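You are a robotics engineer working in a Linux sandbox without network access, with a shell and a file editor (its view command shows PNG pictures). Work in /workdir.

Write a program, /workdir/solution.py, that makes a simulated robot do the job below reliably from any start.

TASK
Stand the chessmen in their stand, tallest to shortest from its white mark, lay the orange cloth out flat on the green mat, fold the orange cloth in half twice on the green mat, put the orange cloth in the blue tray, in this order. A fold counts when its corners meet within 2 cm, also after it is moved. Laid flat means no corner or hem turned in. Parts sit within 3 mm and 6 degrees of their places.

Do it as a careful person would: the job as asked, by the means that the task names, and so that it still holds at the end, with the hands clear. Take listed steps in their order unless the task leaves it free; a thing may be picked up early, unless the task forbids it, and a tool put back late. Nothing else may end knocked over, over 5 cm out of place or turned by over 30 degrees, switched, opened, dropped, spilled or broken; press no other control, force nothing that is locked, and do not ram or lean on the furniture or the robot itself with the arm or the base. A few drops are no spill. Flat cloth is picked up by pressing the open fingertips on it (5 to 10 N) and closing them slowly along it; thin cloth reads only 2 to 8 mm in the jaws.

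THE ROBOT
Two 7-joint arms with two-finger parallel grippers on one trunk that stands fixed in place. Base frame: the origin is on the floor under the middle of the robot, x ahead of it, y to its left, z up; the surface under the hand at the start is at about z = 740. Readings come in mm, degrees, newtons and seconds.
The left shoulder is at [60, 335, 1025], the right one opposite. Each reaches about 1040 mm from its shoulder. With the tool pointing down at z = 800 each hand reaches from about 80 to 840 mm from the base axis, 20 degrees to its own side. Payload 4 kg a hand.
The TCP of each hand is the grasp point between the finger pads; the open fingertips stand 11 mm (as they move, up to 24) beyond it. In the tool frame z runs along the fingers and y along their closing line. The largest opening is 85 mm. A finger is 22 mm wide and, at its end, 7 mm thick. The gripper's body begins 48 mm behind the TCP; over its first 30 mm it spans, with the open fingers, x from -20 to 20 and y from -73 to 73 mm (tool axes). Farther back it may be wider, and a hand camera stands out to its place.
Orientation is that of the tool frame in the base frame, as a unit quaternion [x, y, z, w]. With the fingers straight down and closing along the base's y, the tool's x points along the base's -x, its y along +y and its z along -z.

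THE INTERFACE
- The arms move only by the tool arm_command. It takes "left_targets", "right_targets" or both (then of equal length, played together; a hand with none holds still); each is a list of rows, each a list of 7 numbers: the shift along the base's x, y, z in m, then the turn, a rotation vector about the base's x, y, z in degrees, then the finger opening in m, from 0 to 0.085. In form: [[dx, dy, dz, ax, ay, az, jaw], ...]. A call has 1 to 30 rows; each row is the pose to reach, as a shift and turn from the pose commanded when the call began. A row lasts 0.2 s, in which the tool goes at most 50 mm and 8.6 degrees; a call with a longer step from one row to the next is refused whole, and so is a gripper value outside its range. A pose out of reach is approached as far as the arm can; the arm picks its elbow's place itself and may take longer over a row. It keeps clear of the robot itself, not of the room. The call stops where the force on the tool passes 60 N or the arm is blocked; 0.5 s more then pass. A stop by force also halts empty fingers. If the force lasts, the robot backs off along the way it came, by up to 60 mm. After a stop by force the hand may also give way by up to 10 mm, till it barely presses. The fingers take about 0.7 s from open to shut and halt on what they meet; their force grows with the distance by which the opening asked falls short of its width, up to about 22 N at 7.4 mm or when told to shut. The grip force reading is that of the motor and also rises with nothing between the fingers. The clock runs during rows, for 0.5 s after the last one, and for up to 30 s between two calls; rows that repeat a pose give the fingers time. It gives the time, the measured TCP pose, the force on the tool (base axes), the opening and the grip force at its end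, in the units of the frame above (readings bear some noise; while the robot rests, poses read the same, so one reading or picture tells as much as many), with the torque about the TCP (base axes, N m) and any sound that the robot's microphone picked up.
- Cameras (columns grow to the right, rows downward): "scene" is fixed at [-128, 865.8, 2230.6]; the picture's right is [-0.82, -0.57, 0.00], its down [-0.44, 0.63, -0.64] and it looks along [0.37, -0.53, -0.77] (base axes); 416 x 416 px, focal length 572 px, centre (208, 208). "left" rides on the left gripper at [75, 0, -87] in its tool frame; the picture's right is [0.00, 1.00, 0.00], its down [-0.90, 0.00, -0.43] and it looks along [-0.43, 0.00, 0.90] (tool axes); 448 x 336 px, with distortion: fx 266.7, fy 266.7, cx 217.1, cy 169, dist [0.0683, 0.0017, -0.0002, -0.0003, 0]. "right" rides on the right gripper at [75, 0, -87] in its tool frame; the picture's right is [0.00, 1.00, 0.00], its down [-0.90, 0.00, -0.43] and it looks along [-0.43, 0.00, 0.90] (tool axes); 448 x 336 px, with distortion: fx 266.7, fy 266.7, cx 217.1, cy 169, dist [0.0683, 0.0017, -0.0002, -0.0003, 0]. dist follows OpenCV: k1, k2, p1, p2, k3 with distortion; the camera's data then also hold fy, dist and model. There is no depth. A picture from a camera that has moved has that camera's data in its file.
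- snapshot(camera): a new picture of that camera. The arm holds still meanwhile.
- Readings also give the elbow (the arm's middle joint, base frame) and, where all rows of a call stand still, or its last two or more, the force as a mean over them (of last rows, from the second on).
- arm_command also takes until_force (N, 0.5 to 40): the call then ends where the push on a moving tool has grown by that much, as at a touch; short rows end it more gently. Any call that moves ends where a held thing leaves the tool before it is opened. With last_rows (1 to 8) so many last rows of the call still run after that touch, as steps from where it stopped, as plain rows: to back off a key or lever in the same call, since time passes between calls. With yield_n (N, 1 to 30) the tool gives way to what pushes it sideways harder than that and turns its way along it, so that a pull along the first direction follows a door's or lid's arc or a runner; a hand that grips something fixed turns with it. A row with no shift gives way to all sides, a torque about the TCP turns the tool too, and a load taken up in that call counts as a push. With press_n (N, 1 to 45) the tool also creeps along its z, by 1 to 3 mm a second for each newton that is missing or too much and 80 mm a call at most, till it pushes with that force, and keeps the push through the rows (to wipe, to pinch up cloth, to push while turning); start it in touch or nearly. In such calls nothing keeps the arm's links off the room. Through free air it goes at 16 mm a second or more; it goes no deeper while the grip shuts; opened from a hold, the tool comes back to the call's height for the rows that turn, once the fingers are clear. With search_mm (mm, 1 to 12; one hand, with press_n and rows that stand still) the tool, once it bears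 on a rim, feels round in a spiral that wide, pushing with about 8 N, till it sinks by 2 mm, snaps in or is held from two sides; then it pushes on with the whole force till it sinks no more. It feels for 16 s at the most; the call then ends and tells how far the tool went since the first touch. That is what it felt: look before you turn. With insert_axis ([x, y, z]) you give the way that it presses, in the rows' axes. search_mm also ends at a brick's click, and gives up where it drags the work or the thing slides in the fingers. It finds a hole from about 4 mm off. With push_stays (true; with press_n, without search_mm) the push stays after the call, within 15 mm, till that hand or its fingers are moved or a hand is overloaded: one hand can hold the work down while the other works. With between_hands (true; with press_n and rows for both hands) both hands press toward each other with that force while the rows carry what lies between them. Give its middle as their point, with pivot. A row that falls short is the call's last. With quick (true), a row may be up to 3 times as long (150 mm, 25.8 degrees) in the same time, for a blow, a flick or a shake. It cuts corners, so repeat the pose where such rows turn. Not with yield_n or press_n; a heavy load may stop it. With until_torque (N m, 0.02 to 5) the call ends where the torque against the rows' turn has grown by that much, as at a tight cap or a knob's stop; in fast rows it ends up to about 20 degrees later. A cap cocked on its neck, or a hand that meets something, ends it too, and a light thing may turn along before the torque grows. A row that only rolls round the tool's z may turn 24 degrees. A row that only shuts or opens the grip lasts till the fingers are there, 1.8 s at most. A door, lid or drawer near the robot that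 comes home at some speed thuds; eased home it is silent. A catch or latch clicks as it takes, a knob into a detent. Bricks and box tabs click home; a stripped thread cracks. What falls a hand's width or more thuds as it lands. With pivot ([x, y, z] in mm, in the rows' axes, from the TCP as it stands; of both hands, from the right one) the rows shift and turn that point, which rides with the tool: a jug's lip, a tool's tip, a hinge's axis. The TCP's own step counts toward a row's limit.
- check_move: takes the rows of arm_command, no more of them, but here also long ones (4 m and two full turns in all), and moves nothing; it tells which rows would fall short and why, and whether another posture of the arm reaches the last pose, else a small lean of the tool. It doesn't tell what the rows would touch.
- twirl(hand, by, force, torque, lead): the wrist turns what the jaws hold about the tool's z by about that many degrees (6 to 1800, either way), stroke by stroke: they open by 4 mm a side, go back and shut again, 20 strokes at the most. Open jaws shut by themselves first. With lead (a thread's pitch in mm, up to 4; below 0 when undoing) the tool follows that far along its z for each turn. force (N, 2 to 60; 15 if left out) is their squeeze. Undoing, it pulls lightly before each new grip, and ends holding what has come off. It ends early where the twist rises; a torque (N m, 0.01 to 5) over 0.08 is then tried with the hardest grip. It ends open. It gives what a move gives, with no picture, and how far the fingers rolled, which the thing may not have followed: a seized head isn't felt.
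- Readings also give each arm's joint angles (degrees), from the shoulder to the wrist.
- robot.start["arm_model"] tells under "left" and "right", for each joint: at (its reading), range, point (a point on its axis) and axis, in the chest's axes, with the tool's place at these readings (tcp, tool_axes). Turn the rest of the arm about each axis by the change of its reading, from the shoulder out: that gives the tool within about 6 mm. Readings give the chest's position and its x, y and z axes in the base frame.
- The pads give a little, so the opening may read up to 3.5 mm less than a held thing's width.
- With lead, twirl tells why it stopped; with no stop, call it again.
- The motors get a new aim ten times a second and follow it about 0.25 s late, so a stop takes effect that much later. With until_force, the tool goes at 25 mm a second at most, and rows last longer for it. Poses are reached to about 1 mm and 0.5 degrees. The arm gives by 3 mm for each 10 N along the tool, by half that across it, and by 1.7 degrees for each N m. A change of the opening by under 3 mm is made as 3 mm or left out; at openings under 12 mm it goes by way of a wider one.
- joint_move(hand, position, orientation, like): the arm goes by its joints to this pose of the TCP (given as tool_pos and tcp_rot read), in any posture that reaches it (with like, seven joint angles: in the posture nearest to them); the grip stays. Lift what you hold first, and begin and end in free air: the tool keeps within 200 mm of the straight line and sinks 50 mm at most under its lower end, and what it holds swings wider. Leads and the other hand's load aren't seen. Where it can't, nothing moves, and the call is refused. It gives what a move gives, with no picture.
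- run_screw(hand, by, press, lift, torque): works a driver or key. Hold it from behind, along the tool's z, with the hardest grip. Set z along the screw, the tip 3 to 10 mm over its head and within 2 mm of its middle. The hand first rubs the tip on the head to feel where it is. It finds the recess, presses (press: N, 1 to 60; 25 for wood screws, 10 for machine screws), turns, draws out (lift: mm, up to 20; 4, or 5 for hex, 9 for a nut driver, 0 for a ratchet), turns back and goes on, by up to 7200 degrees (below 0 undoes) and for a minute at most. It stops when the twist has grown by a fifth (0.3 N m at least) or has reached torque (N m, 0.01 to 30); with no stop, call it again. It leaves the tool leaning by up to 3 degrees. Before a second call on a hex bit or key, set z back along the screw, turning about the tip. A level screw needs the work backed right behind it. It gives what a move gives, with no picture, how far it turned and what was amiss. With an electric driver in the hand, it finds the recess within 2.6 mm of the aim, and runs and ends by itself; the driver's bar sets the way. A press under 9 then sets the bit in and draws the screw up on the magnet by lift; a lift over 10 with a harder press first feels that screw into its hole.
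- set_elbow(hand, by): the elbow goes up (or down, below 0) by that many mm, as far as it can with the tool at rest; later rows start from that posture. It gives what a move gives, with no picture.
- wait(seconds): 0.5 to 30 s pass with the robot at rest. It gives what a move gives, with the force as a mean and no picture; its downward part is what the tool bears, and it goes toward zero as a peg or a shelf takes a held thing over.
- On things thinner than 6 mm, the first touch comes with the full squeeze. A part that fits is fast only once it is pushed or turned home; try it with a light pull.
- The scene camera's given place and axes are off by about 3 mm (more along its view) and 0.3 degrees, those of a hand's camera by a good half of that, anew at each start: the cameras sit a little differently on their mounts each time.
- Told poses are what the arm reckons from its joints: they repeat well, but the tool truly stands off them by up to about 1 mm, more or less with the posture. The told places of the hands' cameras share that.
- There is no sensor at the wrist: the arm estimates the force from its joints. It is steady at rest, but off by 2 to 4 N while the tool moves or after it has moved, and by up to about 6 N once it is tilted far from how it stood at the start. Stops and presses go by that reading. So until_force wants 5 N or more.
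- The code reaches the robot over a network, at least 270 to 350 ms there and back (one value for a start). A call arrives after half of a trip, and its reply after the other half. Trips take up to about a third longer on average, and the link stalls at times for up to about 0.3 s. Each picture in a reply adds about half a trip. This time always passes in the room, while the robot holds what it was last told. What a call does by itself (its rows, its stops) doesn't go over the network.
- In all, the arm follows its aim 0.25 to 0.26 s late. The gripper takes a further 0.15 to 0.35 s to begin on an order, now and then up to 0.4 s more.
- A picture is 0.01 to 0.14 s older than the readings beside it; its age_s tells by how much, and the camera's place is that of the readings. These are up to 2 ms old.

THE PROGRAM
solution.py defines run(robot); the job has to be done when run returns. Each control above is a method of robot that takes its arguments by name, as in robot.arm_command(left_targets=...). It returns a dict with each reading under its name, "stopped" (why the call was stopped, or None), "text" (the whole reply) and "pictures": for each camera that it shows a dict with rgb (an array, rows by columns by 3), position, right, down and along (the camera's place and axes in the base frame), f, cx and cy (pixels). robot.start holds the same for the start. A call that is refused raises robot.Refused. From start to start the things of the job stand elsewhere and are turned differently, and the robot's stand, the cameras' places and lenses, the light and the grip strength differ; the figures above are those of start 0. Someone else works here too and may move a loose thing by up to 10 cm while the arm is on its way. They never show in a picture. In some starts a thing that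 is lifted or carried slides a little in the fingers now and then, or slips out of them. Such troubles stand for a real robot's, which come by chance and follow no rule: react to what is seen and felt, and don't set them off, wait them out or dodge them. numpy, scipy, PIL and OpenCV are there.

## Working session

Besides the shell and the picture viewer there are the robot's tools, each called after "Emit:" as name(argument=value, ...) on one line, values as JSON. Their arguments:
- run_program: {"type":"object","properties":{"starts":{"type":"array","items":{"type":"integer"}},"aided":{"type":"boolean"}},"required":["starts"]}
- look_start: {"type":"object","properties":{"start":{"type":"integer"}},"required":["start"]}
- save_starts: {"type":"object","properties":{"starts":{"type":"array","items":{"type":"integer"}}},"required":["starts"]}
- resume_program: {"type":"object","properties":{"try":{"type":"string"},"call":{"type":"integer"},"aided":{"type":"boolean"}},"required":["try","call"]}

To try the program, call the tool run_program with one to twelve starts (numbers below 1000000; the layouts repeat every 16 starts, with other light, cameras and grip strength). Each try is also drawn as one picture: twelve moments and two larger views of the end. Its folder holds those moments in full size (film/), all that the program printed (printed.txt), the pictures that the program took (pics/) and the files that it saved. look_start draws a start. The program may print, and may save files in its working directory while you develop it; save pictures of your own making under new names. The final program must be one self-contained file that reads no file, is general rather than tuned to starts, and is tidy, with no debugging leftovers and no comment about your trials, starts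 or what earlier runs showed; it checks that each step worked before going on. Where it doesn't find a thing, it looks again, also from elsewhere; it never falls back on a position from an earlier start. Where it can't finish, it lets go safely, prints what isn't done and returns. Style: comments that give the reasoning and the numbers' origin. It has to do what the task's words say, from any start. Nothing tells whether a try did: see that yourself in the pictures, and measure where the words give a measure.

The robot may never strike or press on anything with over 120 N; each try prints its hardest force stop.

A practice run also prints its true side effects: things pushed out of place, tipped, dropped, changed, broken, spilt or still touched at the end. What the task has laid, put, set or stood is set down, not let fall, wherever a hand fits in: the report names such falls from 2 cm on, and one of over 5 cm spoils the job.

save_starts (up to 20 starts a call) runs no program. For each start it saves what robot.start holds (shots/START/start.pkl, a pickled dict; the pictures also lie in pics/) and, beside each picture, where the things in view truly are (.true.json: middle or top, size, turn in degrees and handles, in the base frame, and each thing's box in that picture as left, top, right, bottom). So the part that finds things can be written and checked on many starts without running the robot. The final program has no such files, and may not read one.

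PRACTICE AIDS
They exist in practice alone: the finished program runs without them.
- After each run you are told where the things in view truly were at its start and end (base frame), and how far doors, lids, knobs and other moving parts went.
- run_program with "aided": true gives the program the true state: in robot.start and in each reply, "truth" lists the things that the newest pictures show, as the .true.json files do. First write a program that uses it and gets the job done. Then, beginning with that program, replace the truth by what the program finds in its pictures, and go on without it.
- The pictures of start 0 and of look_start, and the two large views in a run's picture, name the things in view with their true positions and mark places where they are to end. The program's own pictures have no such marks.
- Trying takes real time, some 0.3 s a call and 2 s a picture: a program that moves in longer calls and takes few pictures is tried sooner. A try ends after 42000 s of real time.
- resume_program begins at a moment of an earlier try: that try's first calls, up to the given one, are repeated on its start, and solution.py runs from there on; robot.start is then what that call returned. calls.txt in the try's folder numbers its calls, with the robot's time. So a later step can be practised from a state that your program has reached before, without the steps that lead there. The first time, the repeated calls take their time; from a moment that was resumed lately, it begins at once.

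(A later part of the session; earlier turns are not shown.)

```bash
cd /workdir && cat dev/parts/70_cloth_moves.py
```

```text
# ---- Handling the cloth

TRAY_SIZE, TRAY_RIM = 200.0, TABLE + 25.0


def hand_points(pose):
    """Points on a hand's gripper, wrist and camera, for the other hand to keep clear of."""
    half, tip = pose.jaw / 2, tip_length(pose.jaw)
    rings = [(11, half + 8, tip), (20, half + 45, tip - 60), (38, 73, tip - 100), (50, 50, tip - 130), (50, 50, tip - 220)]
    points = [(x * u, y * v, z) for x, y, z in rings for u in (-1, 0, 1) for v in (-1, 0, 1)]
    points += [(x, y, z) for x in (60, 100) for y in (-35, 0, 35) for z in (-70, -130)]
    return pose.p + np.array(points) @ pose.axes.T


class ClothWork:
    """The looks and moves that the three cloth steps share."""
    PINCH_JAW = 50.0
    SWEEP_JAW, SWEEP_GAIN = 45.0, 0.6
    ANY_WAY = {turn: abs(turn) / 90.0 for turn in range(-165, 181, 15)}
    HOVER = 95.0                            # fingertips over the mat: clear of a heap and of the chessmen

    def __init__(self, station, fixed):
        self.at, self.fixed = station, fixed            # fixed: points of the stand, the chessmen and the leaflet
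        self.tray, self.map = None, None

    # -- Looking

    def scan(self, hand, low, high):
        """Maps that part of the table in strips, each seen from near enough for the stripe to show."""
        low, high, pictures = np.array(low), np.array(high), []
        counts = np.ceil((high - low) / (155.0, 430.0))
        xs, ys = [a + (b - a) * (np.arange(count) + 0.5) / count for a, b, count in zip(low, high, counts)]
        now = self.at.pose(hand)
        if now.tips[2] < MAT_TOP + self.HOVER:
            self.go({hand: [in_reach(hand, now.with_tips(now.tips[:2], MAT_TOP + self.HOVER))]})
        for x in sorted(xs, key=lambda x: x * np.sign(xs.mean() - now.p[0])):
            for y in ys:
                pose = Pose((x + 10.0, y, MAT_TOP + 200.0), np.clip(0.0, *yaw_range(hand, (x, y))))
                while strain(hand, pose) > 0 and pose.p[0] > x - 90.0:       # the view reaches on between the fingers
                    pose = pose.but(by=(-10.0, 0.0, 0.0))
                self.go({hand: [in_reach(hand, pose)]}, rest=1)
                pictures.append(self.at.look(hand))
        self.map = ClothMap(pictures, low - 30.0, high + 30.0)
        MAP(self, self.map, "scan", pictures)
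        if self.map.openness < 0.05:
            raise LookAgain("the cloth isn't there")
        return self.map

    def find_cloth(self, turn):
        """Finds the cloth and the tray in wide views, and maps the cloth from close by."""
        self.at.go_home("left")
        pictures = self.at.survey("right", turn)
        self.tray = find_flat(pictures, blue, TRAY_RIM - 5.0, TRAY_SIZE) or self.tray
        grid = Grid(*WORK_AREA, 6.0)
        found = grid.xy[largest(grid.mean(pictures, orange, MAT_TOP + 10.0) > 0.4)]
        if len(found) * grid.step ** 2 < 0.1 * CLOTH_SIDE ** 2:
            raise LookAgain("the cloth isn't in view")
        return self.scan("right", found.min(axis=0) - 15.0, found.max(axis=0) + 15.0)

    def scan_mat(self, farthest=205.0):
        """Maps the mat, up to so far beyond its middle. The hand on its side reaches farthest over it."""
        middle = self.at.mat.middle
        hand = "left" if middle[1] > 0 else "right"
        self.at.go_home(OTHER[hand])
        if self.scan(hand, middle - 205.0, middle + (farthest, 205.0)).cut_off:
            raise LookAgain("the cloth isn't all on the mat")
        return self.map

    # -- Moving

    def go(self, ways, **options):
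        stopped = self.at.follow(ways, **options)
        STATE(self, "go", *ways)
        if stopped:
            raise LookAgain(stopped)

    def carry(self, ways, **options):
        """Moves hands that hold the cloth. So light a thing can leave the fingers without a stop."""
        self.go(ways, **options)
        if not all(self.holds(hand) for hand in ways):
            raise LookAgain("the cloth isn't in the fingers")

    def obstacles(self, other):
        points = [self.fixed, hand_points(other)]
        if self.tray is not None:
            rim = np.linspace(-0.5, 0.5, 15) * TRAY_SIZE
            points.append(self.tray.out([point for a in rim for b in rim[[0, -1]]
                                         for point in ((a, b, TRAY_RIM), (b, a, TRAY_RIM))]))
        # Beyond the cloth and the mat, the room isn't known to be free.
        limit = max(self.map.points[:, 0].max(initial=0.0), self.at.mat.middle[0] + MAT_SIZE) + 5.0
        points.append(np.moveaxis(np.mgrid[limit:limit + 1, -700:700:30, TABLE:TABLE + 200:30], 0, -1).reshape(-1, 3))
        return np.concatenate(points)

    def is_free(self, xy):
        """Whether the table is known to be bare around that place."""
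        points = self.obstacles(self.at.home("left"))
        return self.at.mat.within(xy)[0] > -MAT_SIZE / 2 - 20.0 and np.linalg.norm(points[:, :2] - xy, axis=1).min() > 35.0

    def plan_touch(self, hand, xy, camera_way, jaw, turns, other=None, lean=(0.0, 0.0)):
        """A pose with both fingertips on that place, the camera about that way, and how awkward it is.
        turns: {degrees by which the hand may be turned from that: what that costs}."""
        low, high = yaw_range(hand, xy)
        obstacles, plans = self.obstacles(other or self.at.pose(OTHER[hand])), [(None, math.inf)]
        obstacles = obstacles[np.linalg.norm(obstacles[:, :2] - xy, axis=1) < 260.0]
        for turn, cost in turns.items():
            yaw = low + (heading(camera_way) - 180.0 + turn - low) % 360.0
            if yaw <= high and cost < min(cost for _, cost in plans):
                pose = Pose((0, 0, 0), yaw, lean, jaw).with_tips(xy, self.at.ground(xy))
                pose = in_reach(hand, pose, True, 35)
                tight = 10.0 - min(clearance(pose, obstacles), clearance(pose.but(by=UP * 60.0), obstacles))
                plans.append((pose, cost + norm(pose.lean) / 10.0 + max(strain(hand, pose), 0.0) + max(tight, 0.0)))
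        return min(plans, key=lambda plan: plan[1])

    def plan_hem_hold(self, hand, place, inward, camera_way, lean, other):
        """As plan_touch, for a ridge along the hem: one finger stands 10 mm outside it, the other 40 mm inside."""
        along = across(inward) * np.sign(across(inward) @ camera_way)
        pose, cost = self.plan_touch(hand, place + inward * 15.0, along, self.PINCH_JAW, {0: 0.0}, other, -along * lean)
        outer, inner = self.at.ground(place + np.outer((-14.0, 44.0), inward))
        return pose, cost + (1.0 if outer < inner else 6.0 if outer > inner else 0.0)     # the mat's edge is a step

    def hover(self, poses):
        ways = {}
        for hand, pose in poses.items():
            now = self.at.pose(hand)
            ways[hand] = [in_reach(hand, now.with_tips(now.tips[:2], max(now.tips[2], MAT_TOP + self.HOVER))),
                          in_reach(hand, pose.with_tips(pose.tips[:2], MAT_TOP + self.HOVER))]
        self.go(ways, rest=1)

    def press(self, poses, force):
        """Sets the fingertips on the cloth."""
        self.go({hand: [pose.but(by=UP * 2.5)] for hand, pose in poses.items()}, step=18.0)
        self.at.shift({hand: [(0, 0, 0, pose.jaw)] * 3 for hand, pose in poses.items()}, press_n=force)
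        STATE(self, "press", *poses)

    def pinch(self, poses, inward=None):
        """Shuts the pressed fingers step by step, which gathers a ridge of the top layer, and lifts that a little.
        The last step is long, as the jaws reopen for one under 12 mm. Quite flat cloth may not buckle the first time,
        and a single layer (1 mm) in the jaws is a mere tip, which won't bear the cloth.
        With inward, the hands go that way meanwhile, so that the inner fingers don't draw the cloth out of place."""
        for _ in range(3):
            self.press(poses, 7.0)
            if inward is None:
                self.at.shift({hand: [(0, 0, 0, jaw) for jaw in (40.0, 28.0, 14.0, 0.0, 0.0, 0.0)] for hand in poses},
                              press_n=7.0)
            else:
                first, jaws = self.SWEEP_JAW, [*np.arange(self.SWEEP_JAW - 3.0, 11.0, -3.0), *[0.0] * 5]
                self.at.shift({hand: [(*inward * (first - jaw) * self.SWEEP_GAIN, tip_length(jaw) - tip_length(first), jaw)
                                      for jaw in jaws] for hand in poses})
            STATE(self, "pinch", *poses)
            ahead = np.zeros(2) if inward is None else inward * 0.6
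            self.at.shift({hand: [(*ahead * z, z, 0.0) for z in (3.0, 3.0, 8.0, 16.0, 28.0)] for hand in poses})
            STATE(self, "lifted", *poses)
            poses = {hand: pose for hand, pose in poses.items() if self.at.width(hand) < 1.4}
            if not poses:
                return
            LOG("MISSED", list(poses))
            self.go({hand: [pose.but(by=UP * 30.0)] for hand, pose in poses.items()}, rest=3)
        raise LookAgain("the fingers took no cloth")

    def holds(self, hand):
        return self.at.jaw[hand] == 0.0 and self.at.width(hand) > 1.0

    def rise(self, *hands):
        poses = {hand: self.at.pose(hand) for hand in hands}
        self.go({hand: [in_reach(hand, pose.with_tips(pose.tips[:2], max(pose.tips[2], MAT_TOP + self.HOVER)))]
                 for hand, pose in poses.items()})

    def slide(self, strokes):
        """strokes: {hand: (place, shift)}. Presses the top layer down there and draws it along: the pads grip it
        better than what lies under it. The hands turn as little as there is room for."""
        poses = {}
        for hand, (place, _) in strokes.items():
            pose, cost = self.plan_touch(hand, place, toward(self.at.pose(hand).yaw + 180.0), 14.0, self.ANY_WAY,
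                                         poses.get(OTHER[hand], self.at.home(OTHER[hand]) if len(strokes) > 1 else None))
            if cost > 15.0:
                raise LookAgain("there is no room for the hand")
            poses[hand] = pose
        LOG("slide", strokes)
        self.hover(poses)
        self.press(poses, 4.0)
        count = max(math.ceil(max(norm(shift) for _, shift in strokes.values()) / 5.0), 1)
        self.at.shift({hand: [(*shift * min(row / count, 1.0), 0.0, 14.0) for row in range(1, count + 3)]
                       for hand, (_, shift) in strokes.items()}, press_n=4.0)
        STATE(self, "drawn", *poses)
        self.rise(*poses)

    def let_go(self, way, on=45.0):
        """Opens the hands while they go on that way: the ridges fall forward and unfold, clear of the rear fingers."""
        hands = [hand for hand in HANDS if self.at.jaw[hand] == 0.0]
        self.at.shift({hand: [(*way * 20.0, 0.0, 45.0)] * 2 + [(*way * on, z, 45.0) for z in (10.0, 30.0, 60.0, 90.0)]
                       for hand in hands})
        STATE(self, "let go", *hands)

    def carrying(self, hand, xy, height, yaw, lean=(0.0, 0.0)):
        """The shut hand with its fingertips so high over the mat."""
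        pose = Pose((0, 0, 0), np.clip(yaw, *yaw_range(hand, xy)), lean, 0.0)
        return in_reach(hand, pose.with_tips(xy, MAT_TOP + height))

    def put_down(self):
        """Lays on the mat what a hand still holds, and lets go."""
        for hand in HANDS:
            if self.holds(hand):
                now, xy = self.at.pose(hand), self.at.mat.out((60.0, 60.0 * SIDE[hand]))
                if now.tips[2] > MAT_TOP + 50.0:
                    self.at.move(hand, self.carrying(hand, xy, 30.0, now.yaw))
            self.at.shift({hand: [(0, 0, 0, self.PINCH_JAW)] * 3})
            self.at.go_home(hand)


class Curtain:
    """The cloth between both hands. turn is the way from the right hand to the left one; both lean outward."""

    def __init__(self, work, lean):
        self.work, self.at, self.lean = work, work.at, lean
        self.middle, self.span, self.turn = self.measure()
        # The ridges in the fingers are to run along the line between the hands.
        self.twists = {hand: 180.0 * round((self.at.pose(hand).yaw - self.turn) / 180.0) for hand in HANDS}

    def measure(self):
        left, right = (self.at.pose(hand).tips[:2] for hand in HANDS)
        return (left + right) / 2, norm(left - right), 90.0 + wrap(heading(left - right) - 90.0)

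    def ways(self, stations):
        """stations: (middle, height of the fingertips, turn)"""
        return {hand: [self.work.carrying(hand, middle + SIDE[hand] * toward(turn) * self.span / 2, height,
                                          turn + self.twists[hand], SIDE[hand] * toward(turn) * self.lean)
                       for middle, height, turn in stations] for hand in HANDS}

    def carry(self, stations, **options):
        self.work.carry(self.ways(stations), **options)

    def hang(self, middle, turn, widest):
        """Lifts the cloth clear of the mat before it goes far, and moves the hands apart till it is taut."""
        self.carry([(self.middle + (middle - self.middle) * part, height, self.turn + (turn - self.turn) * part)
                    for part, height in ((0.0, 90.0), (0.15, 200.0), (0.6, CLOTH_SIDE), (1.0, CLOTH_SIDE))], rest=2)
        self.span = max(widest, self.span + 4.0)
        taut = self.at.follow(self.ways([(middle, CLOTH_SIDE, turn)]), step=2.5, until_force=6.0)
        STATE(self.work, "taut", *HANDS)
        self.span = self.measure()[1] - (3.0 if taut else 0.0)
```

```bash
cd /workdir && cat dev/parts/60_cloth_sight.py
```

```text
# ---- Seeing the cloth

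CLOTH_SIDE = 295.0
HEM = 6.0                                   # from an edge to the middle of the dark stripe along it
SURE = 0.6                                  # a corner's least score: creases that cross reach about half


class Corner:
    """A corner's tip, the ways of its two hems, how surely it is a corner, and whether nothing lies under it."""

    def __init__(self, tip, hems, score, free):
        self.tip, self.hems, self.score, self.free = tip, hems, score, free
        self.inward = unit(hems[0] + hems[1])

    def inside(self, depth):
        return self.tip + self.inward * depth


class ClothMap:
    """The cloth and its hem stripe from above, in cells of 1 mm, each from the picture that sees it best."""

    def __init__(self, pictures, low, high, z=MAT_TOP + 2.0):
        self.grid = Grid(low, high, 1.0)
        points = self.grid.at(z)
        layers = [picture.sample(points, picture.rgb, picture.free) for picture in pictures]
        merits = np.array([(free > 0.99) / np.linalg.norm(points - picture.position, axis=-1)
                           for picture, (_, free) in zip(pictures, layers)])
        self.seen = merits.max(axis=0) > 0
        rgb = np.take_along_axis(np.array([rgb for rgb, _ in layers]), merits.argmax(axis=0)[None, ..., None], 0)[0]
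        rgb = cv2.GaussianBlur(rgb * self.seen[..., None], (0, 0), 0.9)
        self.rgb = rgb  # DEBUG
        self.cloth = ndimage.binary_opening((orange(rgb) > 0.5) & self.seen, iterations=2)
        self.cloth &= largest(ndimage.binary_dilation(self.cloth, iterations=6))
        self.stripe = self.find_stripe(rgb)
        # The way the stripe runs, as a complex number of twice its angle, so that forward and back agree.
        slope = ndimage.gaussian_filter(self.stripe, 1.0, (1, 0)) + 1j * ndimage.gaussian_filter(self.stripe, 1.0, (0, 1))
        self.course = -ndimage.gaussian_filter(slope ** 2, 1.8) / (ndimage.gaussian_filter(abs(slope) ** 2, 1.8) + 1e-4)

    def find_stripe(self, rgb):
        """The stripe is a thin dip in green, of which cloth, mat and table have about as much.
        So is a crease, but that lies in a broad red glow."""
        disc = cv2.getStructuringElement(cv2.MORPH_ELLIPSE, (9, 9))
        red, green_part = np.log(rgb[..., 0] + 10.0), np.log(rgb[..., 1] + 10.0)
        dip = cv2.morphologyEx(green_part, cv2.MORPH_BLACKHAT, disc)
        hue = cv2.morphologyEx(green_part - red, cv2.MORPH_CLOSE, disc)
        glow = np.median(hue[self.cloth]) - hue if self.cloth.any() else hue
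        return ramp(dip, 0.06, 0.2) * (1.0 - ramp(glow, 0.05, 0.14)) * ndimage.binary_erosion(self.cloth)

    def read(self, image, xy):
        """That map's values at those places; 0 off the map."""
        cells = np.round(np.moveaxis(np.asarray(xy) - self.grid.low, -1, 0))
        return ndimage.map_coordinates(np.float32(image), cells.reshape(2, -1), order=0).reshape(cells.shape[1:])

    @property
    def points(self):
        return self.grid.xy[self.cloth]

    @property
    def openness(self):
        return self.cloth.sum() / CLOTH_SIDE ** 2

    @property
    def cut_off(self):
        return (self.cloth & ~ndimage.binary_erosion(self.seen, iterations=4)).any()

    def along_stripe(self, xy, ways):
        """How much the stripe shows at those places, or 1 mm beside them, and runs those ways."""
        doubled = (ways[..., 0] + 1j * ways[..., 1]) ** 2
        agreement = self.read(self.course.real, xy) * doubled.real + self.read(self.course.imag, xy) * doubled.imag
        return self.read(cv2.dilate(np.float32(self.stripe), np.ones((3, 3))), xy) * ramp(agreement, 0.3, 0.7)

    def corners(self):
        """Places from which the stripe runs on in two ways about square to each other, and in no other."""
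        places = self.grid.xy[ndimage.binary_dilation(self.stripe > 0.4)]
        if not len(places):
            return []
        ways = np.array([toward(angle) for angle in range(0, 360, 10)])[:, None]
        rays = self.along_stripe(places[:, None, None] + ways * np.arange(5.0, 26.0, 2.0)[:, None], ways)
        arms = np.minimum(rays[..., :5].mean(axis=-1), rays[..., 5:].mean(axis=-1))
        behind = np.roll(rays[..., 1:5].mean(axis=-1), 18, axis=1)
        scores = np.array([(np.minimum(arms, np.roll(arms, -steps, 1)) - np.maximum(behind, np.roll(behind, -steps, 1)))
                           * (1.0 - 0.03 * (steps - 8.5) ** 2) for steps in range(6, 12)]).transpose(1, 0, 2)
        best, found = scores.max(axis=(1, 2)), []
        while best.max() > 0.3:
            # The scores have a flat top: take its middle.
            near = np.linalg.norm(places - places[np.argmax(best)], axis=1) < 10.0
            index, steps, first = np.nonzero(scores[near] > 0.93 * best.max())
            vertex = places[near][index].mean(axis=0)
            hems = [unit(ways[turn % 36, 0].sum(axis=0)) for turn in (first, first + steps + 6)]
            outer = [not self.read(self.cloth, vertex + np.outer((6, 12, 18), hem) + side * across(hem) * 12.0).any()
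                     for hem, side in zip(hems, (-1, 1))]
            # A hem that is folded over bends like a corner, but has its flap on one outer side.
            tip = vertex - unit(hems[0] + hems[1]) * HEM * math.sqrt(2)
            found.append(Corner(tip, hems, best.max() * (0.75, 0.5, 1.0)[sum(outer)], all(outer)))
            best[near] = 0.0
        return sorted(found, key=lambda corner: -corner.score)


class Outline:
    """The cloth's rim, a point to each mm with the cloth on its left, and where it is a hem rather than a fold."""
    HOLD = 22.0                             # from a corner to where a hem is held: a finger's width

    def __init__(self, cloth):
        self.cloth = cloth
        rims, _ = cv2.findContours(np.uint8(cloth.cloth), cv2.RETR_EXTERNAL, cv2.CHAIN_APPROX_NONE)
        rim = ndimage.gaussian_filter1d(cloth.grid.place(max(rims, key=len)[:, 0, ::-1]), 2.0, axis=0, mode="wrap")
        run = np.cumsum(np.linalg.norm(rim - np.roll(rim, 1, axis=0), axis=1))
        self.points = np.column_stack([np.interp(np.arange(run[-1]), run, part, period=run[-1]) for part in rim.T])
        ways = ndimage.gaussian_filter1d(self.points, 5.0, axis=0, order=1, mode="wrap")
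        self.ways = ways / (np.linalg.norm(ways, axis=1, keepdims=True) + 1e-9)
        self.inward = self.ways[:, ::-1] * (-1.0, 1.0)
        self.corners = sorted((corner for corner in cloth.corners() if corner.free and corner.score > SURE),
                              key=lambda corner: heading(corner.tip - self.points.mean(axis=0)) % 360.0)
        self.to_corner = np.min([np.full(len(ways), np.inf)] + [np.linalg.norm(self.points - corner.tip, axis=1)
                                                                for corner in self.corners], axis=0)
        inside = self.points[:, None] + self.inward[:, None] * np.arange(2.0, 2 * HEM)[:, None]
        striped = cloth.along_stripe(inside, self.ways[:, None]).max(axis=1) > 0.3
        self.hem = ndimage.median_filter(striped | (self.to_corner < 16.0), 15, mode="wrap")

    @property
    def tips(self):
        return np.array([corner.tip for corner in self.corners])

    @property
    def sides(self):
        return np.linalg.norm(np.roll(self.tips, -1, axis=0) - self.tips, axis=1)

    def foothold(self, xy, margin):
        """The place nearest to xy that lies on the cloth, that far from its rim, or as far as it gets."""
        depth = ndimage.distance_transform_edt(self.cloth.cloth)
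        inner = self.cloth.grid.xy[depth >= min(margin, depth.max())]
        return inner[np.argmin(np.linalg.norm(inner - xy, axis=1))]

    def stretches(self, shortest):
        """(first point, last point, merit) for two hands to hold one hem by, the best one of each hem."""
        straight = (np.roll(self.ways, 5, axis=0) * np.roll(self.ways, -5, axis=0)).sum(axis=1) > 0.8
        holds = np.flatnonzero(ndimage.minimum_filter1d(self.hem & straight, 27, mode="wrap"))[::2]
        if not len(holds):
            return []
        # A stripe where the inner finger will stand is that of a second layer, which would be pinched along.
        under_finger = [self.points[holds] + self.inward[holds] * depth + self.ways[holds] * beside
                        for depth in range(16, 48, 2) for beside in (-6, 0, 6)]
        worth = (25.0 * (self.to_corner[holds] < self.HOLD + 10.0)
                 - 40.0 * ramp(self.cloth.read(self.cloth.stripe, under_finger).sum(axis=0), 1.5, 4.0))
        chords = self.points[holds][None] - self.points[holds][:, None]
        spans, runs = np.linalg.norm(chords, axis=-1) + 1e-6, (holds[None] - holds[:, None]) % len(self.hem)
        along = np.minimum((chords * self.ways[holds][None]).sum(axis=-1),
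                           (chords * self.ways[holds][:, None]).sum(axis=-1)) / spans
        gaps = np.cumsum(np.tile(~self.hem, 2))
        merits = spans + worth[None] + worth[:, None] - 0.8 * (gaps[holds[:, None] + runs] - gaps[holds[:, None]])
        merits[(spans < shortest) | (spans > CLOTH_SIDE - 25.0) | (runs > 1.15 * spans) | (along < 0.8)] = -np.inf
        found = []
        while merits.max() > 0:
            first, last = np.unravel_index(np.argmax(merits), merits.shape)
            found.append((holds[first], holds[last], merits[first, last]))
            merits[chords @ unit(chords[first, last]) > 0.7 * spans] = -np.inf
        return found


class Layers:
    """A folded cloth from above. Its frame is that of the rectangle round it, the first axis nearest to turn."""

    def __init__(self, cloth, turn):
        middle, _, angle = cv2.minAreaRect(np.float32(cloth.points))
        self.cloth, self.frame = cloth, Frame(middle, turn + wrap(angle - turn, 90.0))
        self.half = np.ptp(self.frame.within(cloth.points), axis=0) / 2

    def side(self, way, end):
        """How far out that way the outermost layer reaches near that end of the side, and the top layer's hem
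        (nan if no stripe shows). The stripes of lower layers can only show outside the top one's."""
        way, end = np.array(way, float), np.array(end, float)
        outs, alongs = self.half @ abs(way) + np.arange(-45.0, 4.0), self.half @ abs(end) - np.arange(18.0, 46.0, 2.0)
        places = self.frame.out(outs[:, None, None] * way + alongs[:, None] * end)
        outer = outs[0] - 0.5 + np.median(self.cloth.read(self.cloth.cloth, places).sum(axis=0))
        striped = self.cloth.along_stripe(places, self.frame.out(end) - self.frame.middle).mean(axis=1) > 0.45
        return outer, outs[np.argmax(striped)] + HEM + 2.0 if striped.any() else math.nan

    def corner(self, x, y, top=False):
        """The corner that way (each 1 or -1) of the outline, or of the top layer."""
        return self.frame.out((x * self.side((x, 0), (0, y))[top], y * self.side((0, y), (x, 0))[top]))
```

```bash
cd /workdir && cat dev/parts/80_spread.py && cat dev/parts/10_motion.py
```

```text
# ---- Step 2: laying the cloth out

class Spreading:
    """Opens the cloth in three lays, each of which bares what the next one holds. Drawn by a corner, it lies as a
    kite. Hung from that corner and a point beside the kite's tail, it lies doubled askew, so that a whole hem sticks
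    out. Hung from that hem, it is a plain curtain."""
    INSET = 32.0                            # from a corner's tip to where both fingers just stand on the cloth
    ASKEW = {turn: abs(turn) / 15.0 for turn in (0, 15, -15, 30, -30, 45, -45)}     # from square across a corner
    EITHER_WAY = {**ASKEW, **{turn + 180: cost + 0.5 for turn, cost in ASKEW.items()}}

    def __init__(self, work):
        self.work, self.at = work, work.at

    def plan_corner(self, corner):
        return self.work.plan_touch("right", corner.inside(self.INSET), corner.inward, self.work.PINCH_JAW,
                                    self.EITHER_WAY)

    def choose_corner(self, cloth):
        """The surest corner in reach, else a point of the rim that sticks out."""
        holds, points = cloth.corners()[:6], cloth.points
        for angle in range(0, 360, 30):
            reach = (points - points.mean(axis=0)) @ toward(angle)
            tip = points[reach > reach.max() - 3.0].mean(axis=0)
            inward = heading(points[np.linalg.norm(points - tip, axis=1) < 70.0].mean(axis=0) - tip)
            holds.append(Corner(tip, [toward(inward - 45.0), toward(inward + 45.0)], 0.15 + reach.max() / 1000, False))
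        return max(holds, key=lambda hold: hold.score - self.plan_corner(hold)[1] / 15.0)

    def part_layers(self, corner):
        """A pinch takes all the corners that lie on each other. So the top one is first drawn off the others."""
        shift = -corner.inward * 55.0
        if not self.work.is_free(corner.tip + shift):
            return corner
        self.work.slide({"right": (corner.inside(28.0), shift)})
        return Corner(corner.tip + shift, corner.hems, corner.score, True)

    def take(self, corner):
        """Pinches a corner with the right hand, where a close look finds it."""
        work = self.work
        for _ in range(2):
            pose, cost = self.plan_corner(corner)
            if cost > 12.0:
                raise LookAgain("there is no room at the corner")
            work.hover({"right": pose})
            close = ClothMap([self.at.look("right")], corner.tip - 90.0, corner.tip + 90.0)
            MAP(work, close, "close")
            if not close.read(close.cloth, corner.inside(self.INSET) + [(0, 0), (6, 6), (-6, -6)]).any():
                raise LookAgain("the cloth isn't where it was")
            alike = [other for other in close.corners() if other.score > SURE
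                     and norm(other.tip - corner.tip) < 35.0 and other.inward @ corner.inward > 0.7]
            alike.sort(key=lambda other: norm(other.tip - corner.tip))
            moved, corner = (norm(alike[0].tip - corner.tip), alike[0]) if alike else (0.0, corner)
            if moved < 15.0:
                break
        pose, _ = self.plan_corner(corner)
        work.hover({"right": pose})
        work.pinch({"right": pose})
        return corner

    def kite(self, corner):
        """Lifts the cloth by that corner and draws it along the mat's diagonal. Gives the outline of the kite,
        which the right hand still holds."""
        work, mat = self.work, self.at.mat
        corner = self.take(corner)
        now = self.at.pose("right")
        yaw = -225.0 if toward(now.yaw) @ corner.inward > 0 else -45.0       # either way the cloth trails straight
        start, end = mat.out([(-130.0, 130.0), (165.0, -165.0)])
        # 400 mm is the cloth's diagonal, less what the fingers hold.
        rise = [work.carrying("right", now.tips[:2], height, now.yaw) for height in (100.0, 200.0, 300.0, 400.0)]
        work.carry({"right": rise + [work.carrying("right", start, 400.0, yaw)]}, rest=3)
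        work.carry({"right": [work.carrying("right", start + (end - start) * part, 360.0 - 325.0 * part, yaw)
                              for part in (0.0, 0.33, 0.66, 1.0)]}, step=30.0)
        LOG("kite")
        return Outline(work.scan("left", mat.middle - (175.0, 205.0), mat.middle + (130.0, 205.0)))

    def open_up(self, cloth, layered):
        """The first two lays. A short kite wasn't held by a corner, but its tail is one: it gets a second go."""
        self.at.go_home("left")
        corner = self.choose_corner(cloth)
        kite = self.kite(self.part_layers(corner) if layered else corner)
        held = self.at.pose("right").tips[:2]
        if kite.corners and np.linalg.norm(kite.points - held, axis=1).max() < 290.0:
            self.at.go_home("left")
            self.work.let_go(np.zeros(2))
            kite = self.kite(max(kite.corners, key=lambda corner: norm(corner.tip - held)))
        self.double(kite)

    def double(self, kite):
        """Takes the kite's hem up to 135 mm from its tail too, and lays it so that the bared hem faces the robot."""
        work, mat, held = self.work, self.at.mat, self.at.pose("right").tips[:2]
        tail, plans = np.argmax(np.linalg.norm(kite.points - held, axis=1)), []
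        # A hold on the near side leaves the smaller part on top, where it shows.
        for side, cost in ((1, 0.0), (-1, 1.5)):
            shown = kite.hem[(tail + side * np.arange(135)) % len(kite.hem)].sum()
            place = kite.points[(tail + side * max(shown, 100)) % len(kite.hem)]
            way = unit(held - place)
            pose, awkward = work.plan_touch("left", kite.foothold(place + way * self.INSET, 22.0), way, work.PINCH_JAW,
                                            self.ASKEW)
            plans.append((cost + awkward + (135 - shown) / 20.0, pose))
        cost, pose = min(plans, key=lambda plan: plan[0])
        LOG("double", [plan[0] for plan in plans])
        if cost > 20.0:
            raise LookAgain("there is no room beside the right hand")
        work.hover({"left": pose})
        work.pinch({"left": pose})
        # Turned by 25 degrees, the doubled cloth keeps off the tray and the stand. It hangs about 220 mm deep.
        lane, curtain = Frame(mat.out((55.0, -25.0)), mat.turn + 25.0), Curtain(work, 8.0)
        curtain.hang(lane.out((-190.0, 0.0)), lane.turn + 90.0, 320.0)
        curtain.carry([(lane.out((x, 0.0)), height, lane.turn + 90.0) for x, height in
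                       ((-240.0, 270.0), (-235.0, 245.0), (-165.0, 180.0), (-80.0, 100.0), (-20.0, 30.0), (0.0, 8.0))],
                      step=30.0, rest=1)
        work.let_go(toward(lane.turn), 30.0)

    def plan_hem(self, outline):
        """The best hem for both hands, or None: their poses and lean, the way to lay it (1 is away from the robot),
        and which of them are at a corner. Under 150 mm apart, the hands' cameras would meet."""
        work, best = self.work, (170.0, None)
        for first, last, merit in outline.stretches(150.0):
            for way, ends in ((1.0, (first, last)), (-1.0, (last, first))):
                line = outline.points[ends[0]] - outline.points[ends[1]]
                lean, turn = max(215.0 - norm(line), 0.0) / 3.5, abs(wrap(heading(line) - 90.0))
                if turn > 100.0:
                    continue
                poses, worth = {}, merit - turn / 6.0 + 8.0 * way
                for hand, end in zip(HANDS, ends):
                    place, inward = outline.points[end], outline.inward[end]
                    poses[hand], cost = work.plan_hem_hold(hand, place, inward, -SIDE[hand] * line, lean,
                                                           poses.get("left") or self.at.home("right"))
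                    worth -= 8.0 * cost
                LOG("   hem", outline.points[list(ends)], merit, worth)
                if worth > best[0]:
                    best = (worth, (poses, lean, way, outline.to_corner[list(ends)] < outline.HOLD + 10.0))
        return best[1]

    def lay(self, poses, lean, way, at_corner):
        """Lays the cloth with its other face up: then the pinched hem ends on top and springs open, not underneath."""
        work, mat = self.work, self.at.mat
        work.hover(poses)
        work.pinch(poses)
        curtain, full = Curtain(work, lean), CLOTH_SIDE - 2 * Outline.HOLD
        # A little to the near right of the mat's middle, the folds have more room beside the leaflet and the stand.
        lane = Frame(mat.out((-7.0, -7.0)), mat.turn + 90.0 - 90.0 * way)
        aside = (full - curtain.span) / 2 * (int(at_corner[0]) - int(at_corner[1]))
        curtain.hang(lane.out((-180.0, aside * way)), mat.turn + 90.0, min(curtain.span + 60.0, full + 3.0))
        LOG("lay", way > 0, curtain.span, at_corner)
        # 250 to 270 mm hang below the fingers. The lower hem brushes the mat first, which turns it back, not under.
        curtain.carry([(lane.out((x, aside * way)), height, mat.turn + 90.0) for x, height in
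                       ((-180.0, 280.0), (-100.0, 215.0), (-6.0, 135.0), (78.0, 35.0), (100.0, 6.0))], step=30.0, rest=1)
        work.let_go(toward(lane.turn))

    def is_flat(self, outline, slack=0.0):
        """Every side has its full length and shows its stripe all along, and the mat shows all around."""
        return (len(outline.corners) == 4 and (~outline.hem).sum() <= 3 * slack and outline.cloth.openness > 0.955 - slack / 400
                and outline.sides.min() > CLOTH_SIDE - 7.0 - slack and self.at.past_mat(outline.points).max() < -8.0)

    def smooth(self, outline):
        """Corners that were pinched stay curled up: presses them down, drawing them outward a little."""
        for pair in (outline.corners[1:3], outline.corners[::3]):
            self.work.slide({hand: (corner.inside(24.0), -corner.inward * 5.0) for hand, corner in zip(HANDS, pair)})

    def run(self):
        """Gives the flat cloth's outline."""
        cloth, smoothed, poor_lays = None, False, 0
        for turn in range(20):
            try:
                cloth = cloth or self.work.find_cloth(turn)
                outline = Outline(cloth)
                LOG("OUTLINE", cloth.openness, outline.corners and outline.sides, (~outline.hem).sum())
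                if smoothed and self.is_flat(outline):
                    return outline
                # Hem lays that leave the cloth half shut have held two layers.
                poor_lays *= cloth.openness < 0.6
                smoothed = not smoothed and self.is_flat(outline, 10.0)
                hem = not smoothed and poor_lays < 2 and self.plan_hem(outline)
                if smoothed:
                    self.smooth(outline)
                elif hem:
                    poor_lays += 1
                    self.lay(*hem)
                else:
                    layered, poor_lays = poor_lays >= 2, 0
                    self.open_up(cloth, layered)
                cloth = self.work.scan_mat()
            except LookAgain as why:
                LOG("LOOK AGAIN", why)
                self.work.put_down()
                cloth = None
        raise GiveUp("the cloth doesn't lie flat on the mat")
import math

import cv2
import numpy as np
from scipy import ndimage, optimize
from scipy.spatial.transform import Rotation

HANDS = ("left", "right")
SIDE = {"left": 1, "right": -1}             # sign of y on a hand's own side
OTHER = {"left": "right", "right": "left"}

# ---- The robot, from its description (mm, degrees, newtons)
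SHOULDER = {"left": np.array([60.0, 335.0, 1025.0]), "right": np.array([60.0, -335.0, 1025.0])}
UPPER_ARM, FOREARM, WRIST_TO_TCP = 420.0, 315.0, 310.0      # lengths in the arm model
REACH = 726.0                               # shoulder to wrist, a little short of the straight arm
CAMERA_AT = np.array([75.0, 0.0, -87.0])    # a hand's camera in its tool frame
CAMERA_AXES = np.array([[0.0, 1.0, 0.0], [-0.903, 0.0, -0.43], [-0.43, 0.0, 0.903]]).T    # its right, down, along
DOWN = np.diag([-1.0, 1.0, -1.0])           # fingers down, camera toward the robot: yaw 0
OPEN = 85.0
TABLE = 740.0
WORK_AREA = ((200.0, -640.0), (960.0, 620.0))               # what the hands reach of the table


class GiveUp(Exception):
    """A step can't be finished; the text says what isn't done."""


def unit(v):
    v = np.asarray(v, float)
    return v / max(np.linalg.norm(v), 1e-9)


def norm(v):
    return float(np.linalg.norm(v))


def heading(v):
    return math.degrees(math.atan2(v[1], v[0]))


def toward(degrees):
    return np.array([math.cos(math.radians(degrees)), math.sin(math.radians(degrees))])


def across(v):
    """v turned a quarter to the left."""
    return np.array([-v[1], v[0]])


def wrap(degrees, period=360.0):
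    return (degrees + period / 2) % period - period / 2


def tip_length(jaw):
    """How far the fingertips stand beyond the TCP: they swing on an arc from 11 mm (open) to 24."""
    return 24.0 - 60.0 + math.sqrt(60.0 ** 2 - (jaw / 2 - 5.0) ** 2)


class Pose:
    """A hand's place, yaw (not wrapped), lean (the way the wrist leans, in degrees) and opening."""

    def __init__(self, p, yaw, lean=(0.0, 0.0), jaw=OPEN):
        self.p, self.yaw = np.array(p, float), float(yaw)
        self.lean, self.jaw = np.array(lean, float), float(jaw)

    def but(self, p=None, yaw=None, lean=None, jaw=None, by=(0.0, 0.0, 0.0)):
        return Pose((self.p if p is None else np.array(p, float)) + by, self.yaw if yaw is None else yaw,
                    self.lean if lean is None else lean, self.jaw if jaw is None else jaw)

    @property
    def axes(self):
        tip = Rotation.from_rotvec([-self.lean[1], self.lean[0], 0.0], degrees=True)
        return (tip * Rotation.from_euler("z", self.yaw, degrees=True)).as_matrix() @ DOWN

    @property
    def wrist(self):
        return self.p - self.axes[:, 2] * WRIST_TO_TCP

    @property
    def tips(self):
        """The point between the fingertips, at the height of their lowest edge (a finger is 22 mm wide)."""
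        axes = self.axes
        drop = 11.0 * abs(axes[2, 0]) + self.jaw / 2 * abs(axes[2, 1])
        return self.p + axes[:, 2] * tip_length(self.jaw) - [0.0, 0.0, drop]

    def with_tips(self, xy, z):
        return self.but(by=np.array([xy[0], xy[1], z]) - self.tips)


def yaw_range(hand, xy):
    """The last joint is at its end when the camera points back along the forearm: keep 12 degrees off that.
    The elbow stands outward, which turns the forearm inward by 10 degrees or more."""
    forearm = heading(np.asarray(xy[:2]) - SHOULDER[hand][:2]) - 10.0 * SIDE[hand]
    return (forearm + 12.0, forearm + 320.0) if hand == "left" else (forearm - 320.0, forearm - 12.0)


def yaws_closing_along(hand, xy, line):
    """The one or two yaws within the last joint's range at which the fingers close along that line."""
    low, high = yaw_range(hand, xy)
    first = low + (heading(line) - 90.0 - low) % 180.0
    return [yaw for yaw in (first, first + 180.0) if yaw <= high]


def strain(hand, pose):
    """Above 0 where a pose is out of reach (mm), or bends the wrist too far back (5 to the degree)."""
    arm = pose.wrist - SHOULDER[hand]
    length = norm(arm)
    cosine = (length ** 2 + FOREARM ** 2 - UPPER_ARM ** 2) / (2 * length * FOREARM)
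    # The forearm lies below the line to the wrist by up to that angle; by half of it with the elbow outward.
    rise = math.asin(arm[2] / length) - 0.5 * math.acos(np.clip(cosine, -1.0, 1.0))
    forearm = np.append(unit(arm[:2]) * math.cos(rise), math.sin(rise))
    bend = math.degrees(math.acos(np.clip(forearm @ pose.axes[:, 2], -1.0, 1.0)))
    return max(length - REACH, 5.0 * (bend - 110.0))


def in_reach(hand, pose, level_jaws=False, most=60):
    """The pose, leaned toward the shoulder as far as the reach needs; the fingertips keep their place.
    With level_jaws it leans only about the closing line, so that both fingers still touch a top."""
    way = unit((SHOULDER[hand] - pose.p)[:2])
    if level_jaws:
        side = toward(pose.yaw)
        way = side if side @ way > 0 else -side
    tips, tried = pose.tips, []
    for angle in range(0, most + 1):
        leaned = pose.but(lean=pose.lean + way * angle).with_tips(tips[:2], tips[2])
        if strain(hand, leaned) <= 0:
            return leaned
        tried.append(leaned)
    return min(tried, key=lambda leaned: strain(hand, leaned))


class Arms:
    """Moves the hands along waypoints and keeps the newest readings."""

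    def __init__(self, robot):
        self.robot = robot
        self.read = dict(robot.start)
        self.jaw = {hand: OPEN if self.width(hand) > 80 else self.width(hand) for hand in HANDS}

    def note(self, reply):
        self.read.update(reply)
        return reply["stopped"]

    def width(self, hand):
        return self.read[hand + "_width"]

    def force(self, hand):
        return np.array(self.read[hand + "_wrist_force"])

    def pose(self, hand):
        axes = Rotation.from_quat(self.read[hand + "_tcp_rot"]).as_matrix()
        up = -axes[:, 2]
        lean = unit(up[:2]) * math.degrees(math.acos(np.clip(up[2], -1.0, 1.0)))
        level = Pose((0, 0, 0), 0.0, lean).axes.T @ axes
        yaw = -heading(level[:2, 0])
        # The last joint reads 180 where the camera points back along the forearm: that unwraps the yaw.
        forearm = heading(np.array(self.read[hand + "_tool_pos"]) - self.read[hand + "_elbow"])
        rough = forearm + SIDE[hand] * (180.0 - self.read[hand + "_joint angles"][6])
        return Pose(self.read[hand + "_tool_pos"], rough + wrap(yaw - rough), lean, self.jaw[hand])

    def follow(self, ways, step=45.0, rest=0, **options):
        """Plays {hand: [waypoints]} together, in rows of at most step mm and 8 degrees.
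        Gives why it was stopped, or None."""
        poses = {hand: [self.pose(hand)] for hand in ways}
        for goals in zip(*ways.values()):
            pairs = [(poses[hand][-1], goal) for hand, goal in zip(ways, goals)]
            count = max(math.ceil(max(norm(b.p - a.p) / step, 1e-6,
                                      math.hypot(b.yaw - a.yaw, norm(b.lean - a.lean)) / 7.5)) for a, b in pairs)
            for hand, (a, b) in zip(ways, pairs):
                poses[hand] += [Pose(a.p + (b.p - a.p) * f, a.yaw + (b.yaw - a.yaw) * f,
                                     a.lean + (b.lean - a.lean) * f, b.jaw) for f in np.arange(1, count + 1) / count]
        poses = {hand: way[1:] + way[-1:] * rest for hand, way in poses.items()}
        # 22 rows turn by less than half a turn, so that a row's rotation vector is never ambiguous.
        for first in range(0, len(next(iter(poses.values()))), 22):
            stopped = self.play({hand: [self.pose(hand)] + way[first:first + 22] for hand, way in poses.items()},
                                **options)
            if stopped:
                return stopped
        return None

    def play(self, ways, **options):
        """One call, a row to each pose after the first, which stands for the pose that is commanded now."""
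        rows = {hand + "_targets": [
            [*(pose.p - way[0].p) / 1000, *Rotation.from_matrix(pose.axes @ way[0].axes.T).as_rotvec(degrees=True),
             pose.jaw / 1000] for pose in way[1:]] for hand, way in ways.items()}
        self.jaw.update({hand: way[-1].jaw for hand, way in ways.items()})
        return self.note(self.robot.arm_command(**rows, **options))

    def move(self, hand, *way, **options):
        return self.follow({hand: list(way)}, **options)

    def shift(self, steps, **options):
        """Plain rows {hand: [(dx, dy, dz, opening)]} in mm from the commanded pose, which keeps a push up."""
        rows = {hand + "_targets": [[x / 1000, y / 1000, z / 1000, 0.0, 0.0, 0.0, jaw / 1000] for x, y, z, jaw in way]
                for hand, way in steps.items()}
        for hand, way in steps.items():
            self.jaw[hand] = way[-1][3]
        return self.note(self.robot.arm_command(**rows, **options))
```

```bash
cd /workdir && cat dev/parts/40_station.py dev/parts/25_room.py dev/parts/run.py dev/parts/e2.py; cat dev/mk.sh dev/lg.sh
```

```text
# ---- The robot at its table

class LookAgain(Exception):
    """Things aren't as they were last seen."""


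class Station(Arms):
    """The arms with their cameras, and what stays put around them: the mat and the leaflet."""
    POSTURE = [-30.0, 28.0, -55.0, 95.0, 25.0, 72.0, 115.0]        # elbow outward and up; both arms read alike
    VIEWS = {"left": ((370, 300, 15), (580, 300, 15), (520, 150, 90), (520, 380, 90)),         # x, y, yaw
             "right": ((620, -300, -10), (560, -40, 0), (370, -60, 0), (370, -280, -10))}

    def __init__(self, robot):
        super().__init__(robot)
        self.gains, self.mat, self.leaflet = {}, None, None

    def shoot(self, hand):
        reply = self.robot.snapshot(camera=hand)
        self.read["truth"] = reply.get("truth", [])  # DEBUG
        return reply["pictures"][hand]

    def look(self, hand):
        return Picture(self.shoot(hand), self.width(hand), self.gains[hand])

    def survey(self, hand, turn=0, views=None):
        """Wide views from over the hand's side of the table; each further turn takes them from other places."""
        shift = toward(100.0 * turn) * min(turn, 2) * 25.0
        shots = []
        for x, y, yaw in views or self.VIEWS[hand]:
            xy = np.array([x, y]) + shift
            pose = Pose((*xy, 1060.0), np.clip(yaw, *yaw_range(hand, xy)), jaw=self.jaw[hand])
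            self.move(hand, in_reach(hand, pose))
            shots.append(self.shoot(hand))
        if hand not in self.gains:
            self.gains[hand] = white_balance(shots)
        return [Picture(shot, self.width(hand), self.gains[hand]) for shot in shots]

    def get_bearings(self):
        self.go_home(*HANDS)
        for turn in range(3):
            pictures = self.survey("right", turn)
            self.go_home("right")
            pictures += self.survey("left", turn)
            self.mat, self.leaflet = find_flat(pictures, green, MAT_TOP, MAT_SIZE), find_leaflet(pictures)
            LOG("mat", self.mat and (self.mat.middle, self.mat.turn), "leaflet", self.leaflet and (self.leaflet.middle, self.leaflet.turn))
            if self.mat is not None:
                return
        raise GiveUp("the green mat isn't in view")

    def past_mat(self, xy):
        """How far beyond the mat's edge that is; below 0 on the mat."""
        return np.abs(self.mat.within(xy)).max(axis=-1) - MAT_SIZE / 2

    def ground(self, xy):
        return np.where(self.past_mat(xy) < 0, MAT_TOP, TABLE)

    def on_leaflet(self, xy):
        """Whether a place lies behind the leaflet's foot, where its printed chessmen would seem to be."""
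        if self.leaflet is None:
            return False
        ahead, along = self.leaflet.within(xy)
        return ahead > -6.0 and abs(along) < LEAFLET_WIDTH / 2 + ahead

    def home(self, hand):
        return Pose((380.0, 420.0 * SIDE[hand], 1040.0), 50.0 * SIDE[hand], jaw=self.jaw[hand])

    def go_home(self, *hands):
        """Up and out of the way, in the posture that the yaw ranges count on."""
        for hand in hands:
            now, home = self.pose(hand), self.home(hand)
            if norm(now.p - home.p) < 5.0 and abs(now.yaw - home.yaw) < 5.0:
                continue
            if now.p[2] < 950:
                self.move(hand, in_reach(hand, now.but(p=(*now.p[:2], 960.0))))
            try:
                self.note(self.robot.joint_move(hand=hand, position=list(home.p), like=self.POSTURE,
                                                orientation=list(Rotation.from_matrix(home.axes).as_quat())))
            except self.robot.Refused as error:
                LOG("joint_move refused", error)
                self.move(hand, home)


# ---- What else is on the table

MAT_SIZE, MAT_TOP = 356.0, TABLE + 4.0
LEAFLET_WIDTH, LEAFLET_HEIGHT, LEAFLET_SLOPE = 420.0, 265.0, 70.0


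def paper(rgb):
    r, g, b = np.moveaxis(rgb, -1, 0)
    return ramp((r - b) / (r + 12), 0.025, 0.055) * ramp(b, 100, 120)       # cream: warmer than the table


def find_flat(pictures, colour, z, size):
    """The frame of a square thing of that colour and size, its first axis within 45 degrees of x; or None."""
    grid = Grid(*WORK_AREA, 6.0)
    rough, match = find_rectangle(grid.mean(pictures, colour, z), grid, (size, size), np.arange(-45.0, 45.0, 3.0))
    if match < 0.45:
        return None
    ways = np.repeat([toward(angle) for angle in (0, 90, 180, 270)], 20, axis=0)
    edges = ways * size / 2 + ways[:, ::-1] * np.tile(np.linspace(-0.42, 0.42, 20), 4)[:, None] * size
    sides = np.array([np.column_stack([edges + ways * gap, np.full(len(edges), z)]) for gap in (-3.0, 3.0)])
    shares = [colour(picture.soft) for picture in pictures]

    def contrast(values):
        read = [p.sample(Frame(values[:2], values[2]).out(sides), share, p.free) for p, share in zip(pictures, shares)]
        return sum(((share[0] - share[1]) * free.min(axis=0)).sum() for share, free in read)

    found, _ = climb(contrast, (*rough.middle, rough.turn), (4.0, 4.0, 1.6))
    return Frame(found[:2], found[2])


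def largest(mask):
    labels, count = ndimage.label(mask)
    return labels == 1 + np.argmax(np.bincount(labels.ravel(), minlength=2)[1:])


def find_leaflet(pictures):
    """The middle of the leaflet's foot, with the first axis pointing away from the robot; or None.
    The foot is a line as long as the leaflet is wide, with paper behind it and none in front."""
    grid = Grid(*WORK_AREA, 4.0)
    sheet, best = grid.mean(pictures, paper, TABLE), (None, 0.15)
    offsets = np.moveaxis(np.mgrid[-56:57, -56:57], 0, -1) * grid.step
    for turn in range(-30, 31, 2):
        ahead, along = np.moveaxis(Frame((0, 0), turn).within(offsets), -1, 0)
        behind, before = [(np.abs(ahead - middle) <= half) & (np.abs(along) < LEAFLET_WIDTH / 2)
                          for middle, half in ((10, 5), (-22, 25))]
        match = cv2.filter2D(sheet, -1, np.float32(behind / behind.sum() - before / before.sum()),
                             borderType=cv2.BORDER_CONSTANT)
        cell = np.unravel_index(np.argmax(match), match.shape)
        if match[cell] > best[1]:
            best = (Frame(grid.place(cell), turn), match[cell])
    return best[0]


def leaflet_points(leaflet):
    if leaflet is None:
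        return np.zeros((0, 3))
    rise, along = np.meshgrid(np.arange(0.0, LEAFLET_HEIGHT + 1, 13.0), np.linspace(-0.52, 0.52, 30) * LEAFLET_WIDTH)
    return leaflet.out(np.stack([rise / math.tan(math.radians(LEAFLET_SLOPE)), along, TABLE + rise], -1).reshape(-1, 3))


def clearance(pose, points):
    """The least gap between the hand and those points; below 0 where it would meet them."""
    if not len(points):
        return math.inf
    x, y, z = ((points - pose.p) @ pose.axes).T
    back, half = tip_length(pose.jaw) - z, pose.jaw / 2
    # Half widths of the fingers, their links, the gripper's body and the wrist, going back from the fingertips.
    steps = (0.0, 25.0, 45.0, 60.0, 100.0, 130.0)
    gripper = np.array([np.abs(x) - np.interp(back, steps, (11, 11, 20, 20, 38, 50)),
                        np.abs(y) - np.interp(back, steps, (half + 8, half + 14, half + 32, half + 45, 73, 50)), -back])
    camera = np.array([np.abs(x - 60.0) - 40.0, np.abs(y) - 35.0, np.abs(z + 100.0) - 30.0])
    return min(float((np.linalg.norm(np.maximum(box, 0.0), axis=0) + np.minimum(box.max(axis=0), 0.0)).min())
               for box in (gripper, camera))
def run(robot):
    at=Station(robot)
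    at.get_bearings()
    try: Chess(at).run(); print('chess done',at.read['clock'])
    except GiveUp as e: print(e)
def run(robot):
    at=Station(robot)
    at.get_bearings()
    w=ClothWork(at,leaflet_points(at.leaflet))
    class Stop(Exception): pass
    old=w.scan
    def scan(*a):
        m=old(*a)
        if at.read['clock']>400: raise Stop
        return m
    w.scan=scan
    s=Spreading(w)
    try: s.run(); print('flat',at.read['clock'])
    except Stop: print('time')
#!/bin/bash
cd /workdir/dev/parts; cat [0-9][0-9]_*.py dbg2.py ${1:-run.py} > /workdir/solution.py; python3 -c "import ast;ast.parse(open('/workdir/solution.py').read())"
#!/bin/bash
# lg.sh [run glob] [pattern]: the newest run's log without the plain moves
d=${1:-$(ls -d /workdir/runs/* | tail -1)}
grep -v "^  go t" $d/log.txt | grep -E "${2:-.}" | cut -c1-${W:-250}
```

Emit:
resume_program(try="051_start2", call=204, aided=true)

```text
start 2: the program ran to its end; ended at 466 s after 24 calls; force stops 0; side effects: none; picture: runs/052_start2/film.png
truly, at the start (base frame, mm): walnut display stand middle [564.0, 392.0, 750.0], turned -107.0 degrees; brass king middle [429.0, 331.0, 780.0], turned -112.0 degrees; brass queen middle [379.0, 227.0, 775.0], turned -27.0 degrees; brass bishop middle [470.0, 264.0, 770.0], turned 26.0 degrees; brass rook middle [381.0, 334.0, 765.0], turned -32.0 degrees; brass pawn middle [333.0, 231.0, 761.0], turned 56.0 degrees; brass pawn middle [425.0, 479.0, 761.0], turned -101.0 degrees; orange cloth middle [726.0, -320.0, 758.0], its own corners [[649.0, -272.0, 743.0], [640.0, -360.0, 753.0], [825.0, -323.0, 743.0], [736.0, -219.0, 743.0]], 32% lying open; green mat top [512.0, 20.0, 744.0], turned 90.0 degrees; blue tray top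 [431.0, -339.0, 744.0], turned 94.0 degrees; blue tray middle [431.0, -339.0, 752.0], turned -86.0 degrees; chessmen leaflet middle [786.0, 320.0, 873.0], turned -90.0 degrees
truly, at the end (base frame, mm): walnut display stand middle [564.0, 392.0, 750.0], turned -107.0 degrees; brass king middle [429.0, 331.0, 780.0], turned -112.0 degrees; brass queen middle [379.0, 227.0, 775.0], turned -27.0 degrees; brass bishop middle [470.0, 264.0, 770.0], turned 26.0 degrees; brass rook middle [381.0, 334.0, 765.0], turned -32.0 degrees; brass pawn middle [333.0, 231.0, 761.0], turned 56.0 degrees; brass pawn middle [425.0, 479.0, 761.0], turned -101.0 degrees; orange cloth middle [443.0, -332.0, 750.0], its own corners [[392.0, -253.0, 753.0], [383.0, -247.0, 760.0], [374.0, -276.0, 749.0], [393.0, -259.0, 754.0]], 27% lying open; green mat top [512.0, 20.0, 744.0], turned 90.0 degrees; blue tray top [431.0, -339.0, 744.0], turned 94.0 degrees; blue tray middle [431.0, -339.0, 752.0], turned -86.0 degrees
```

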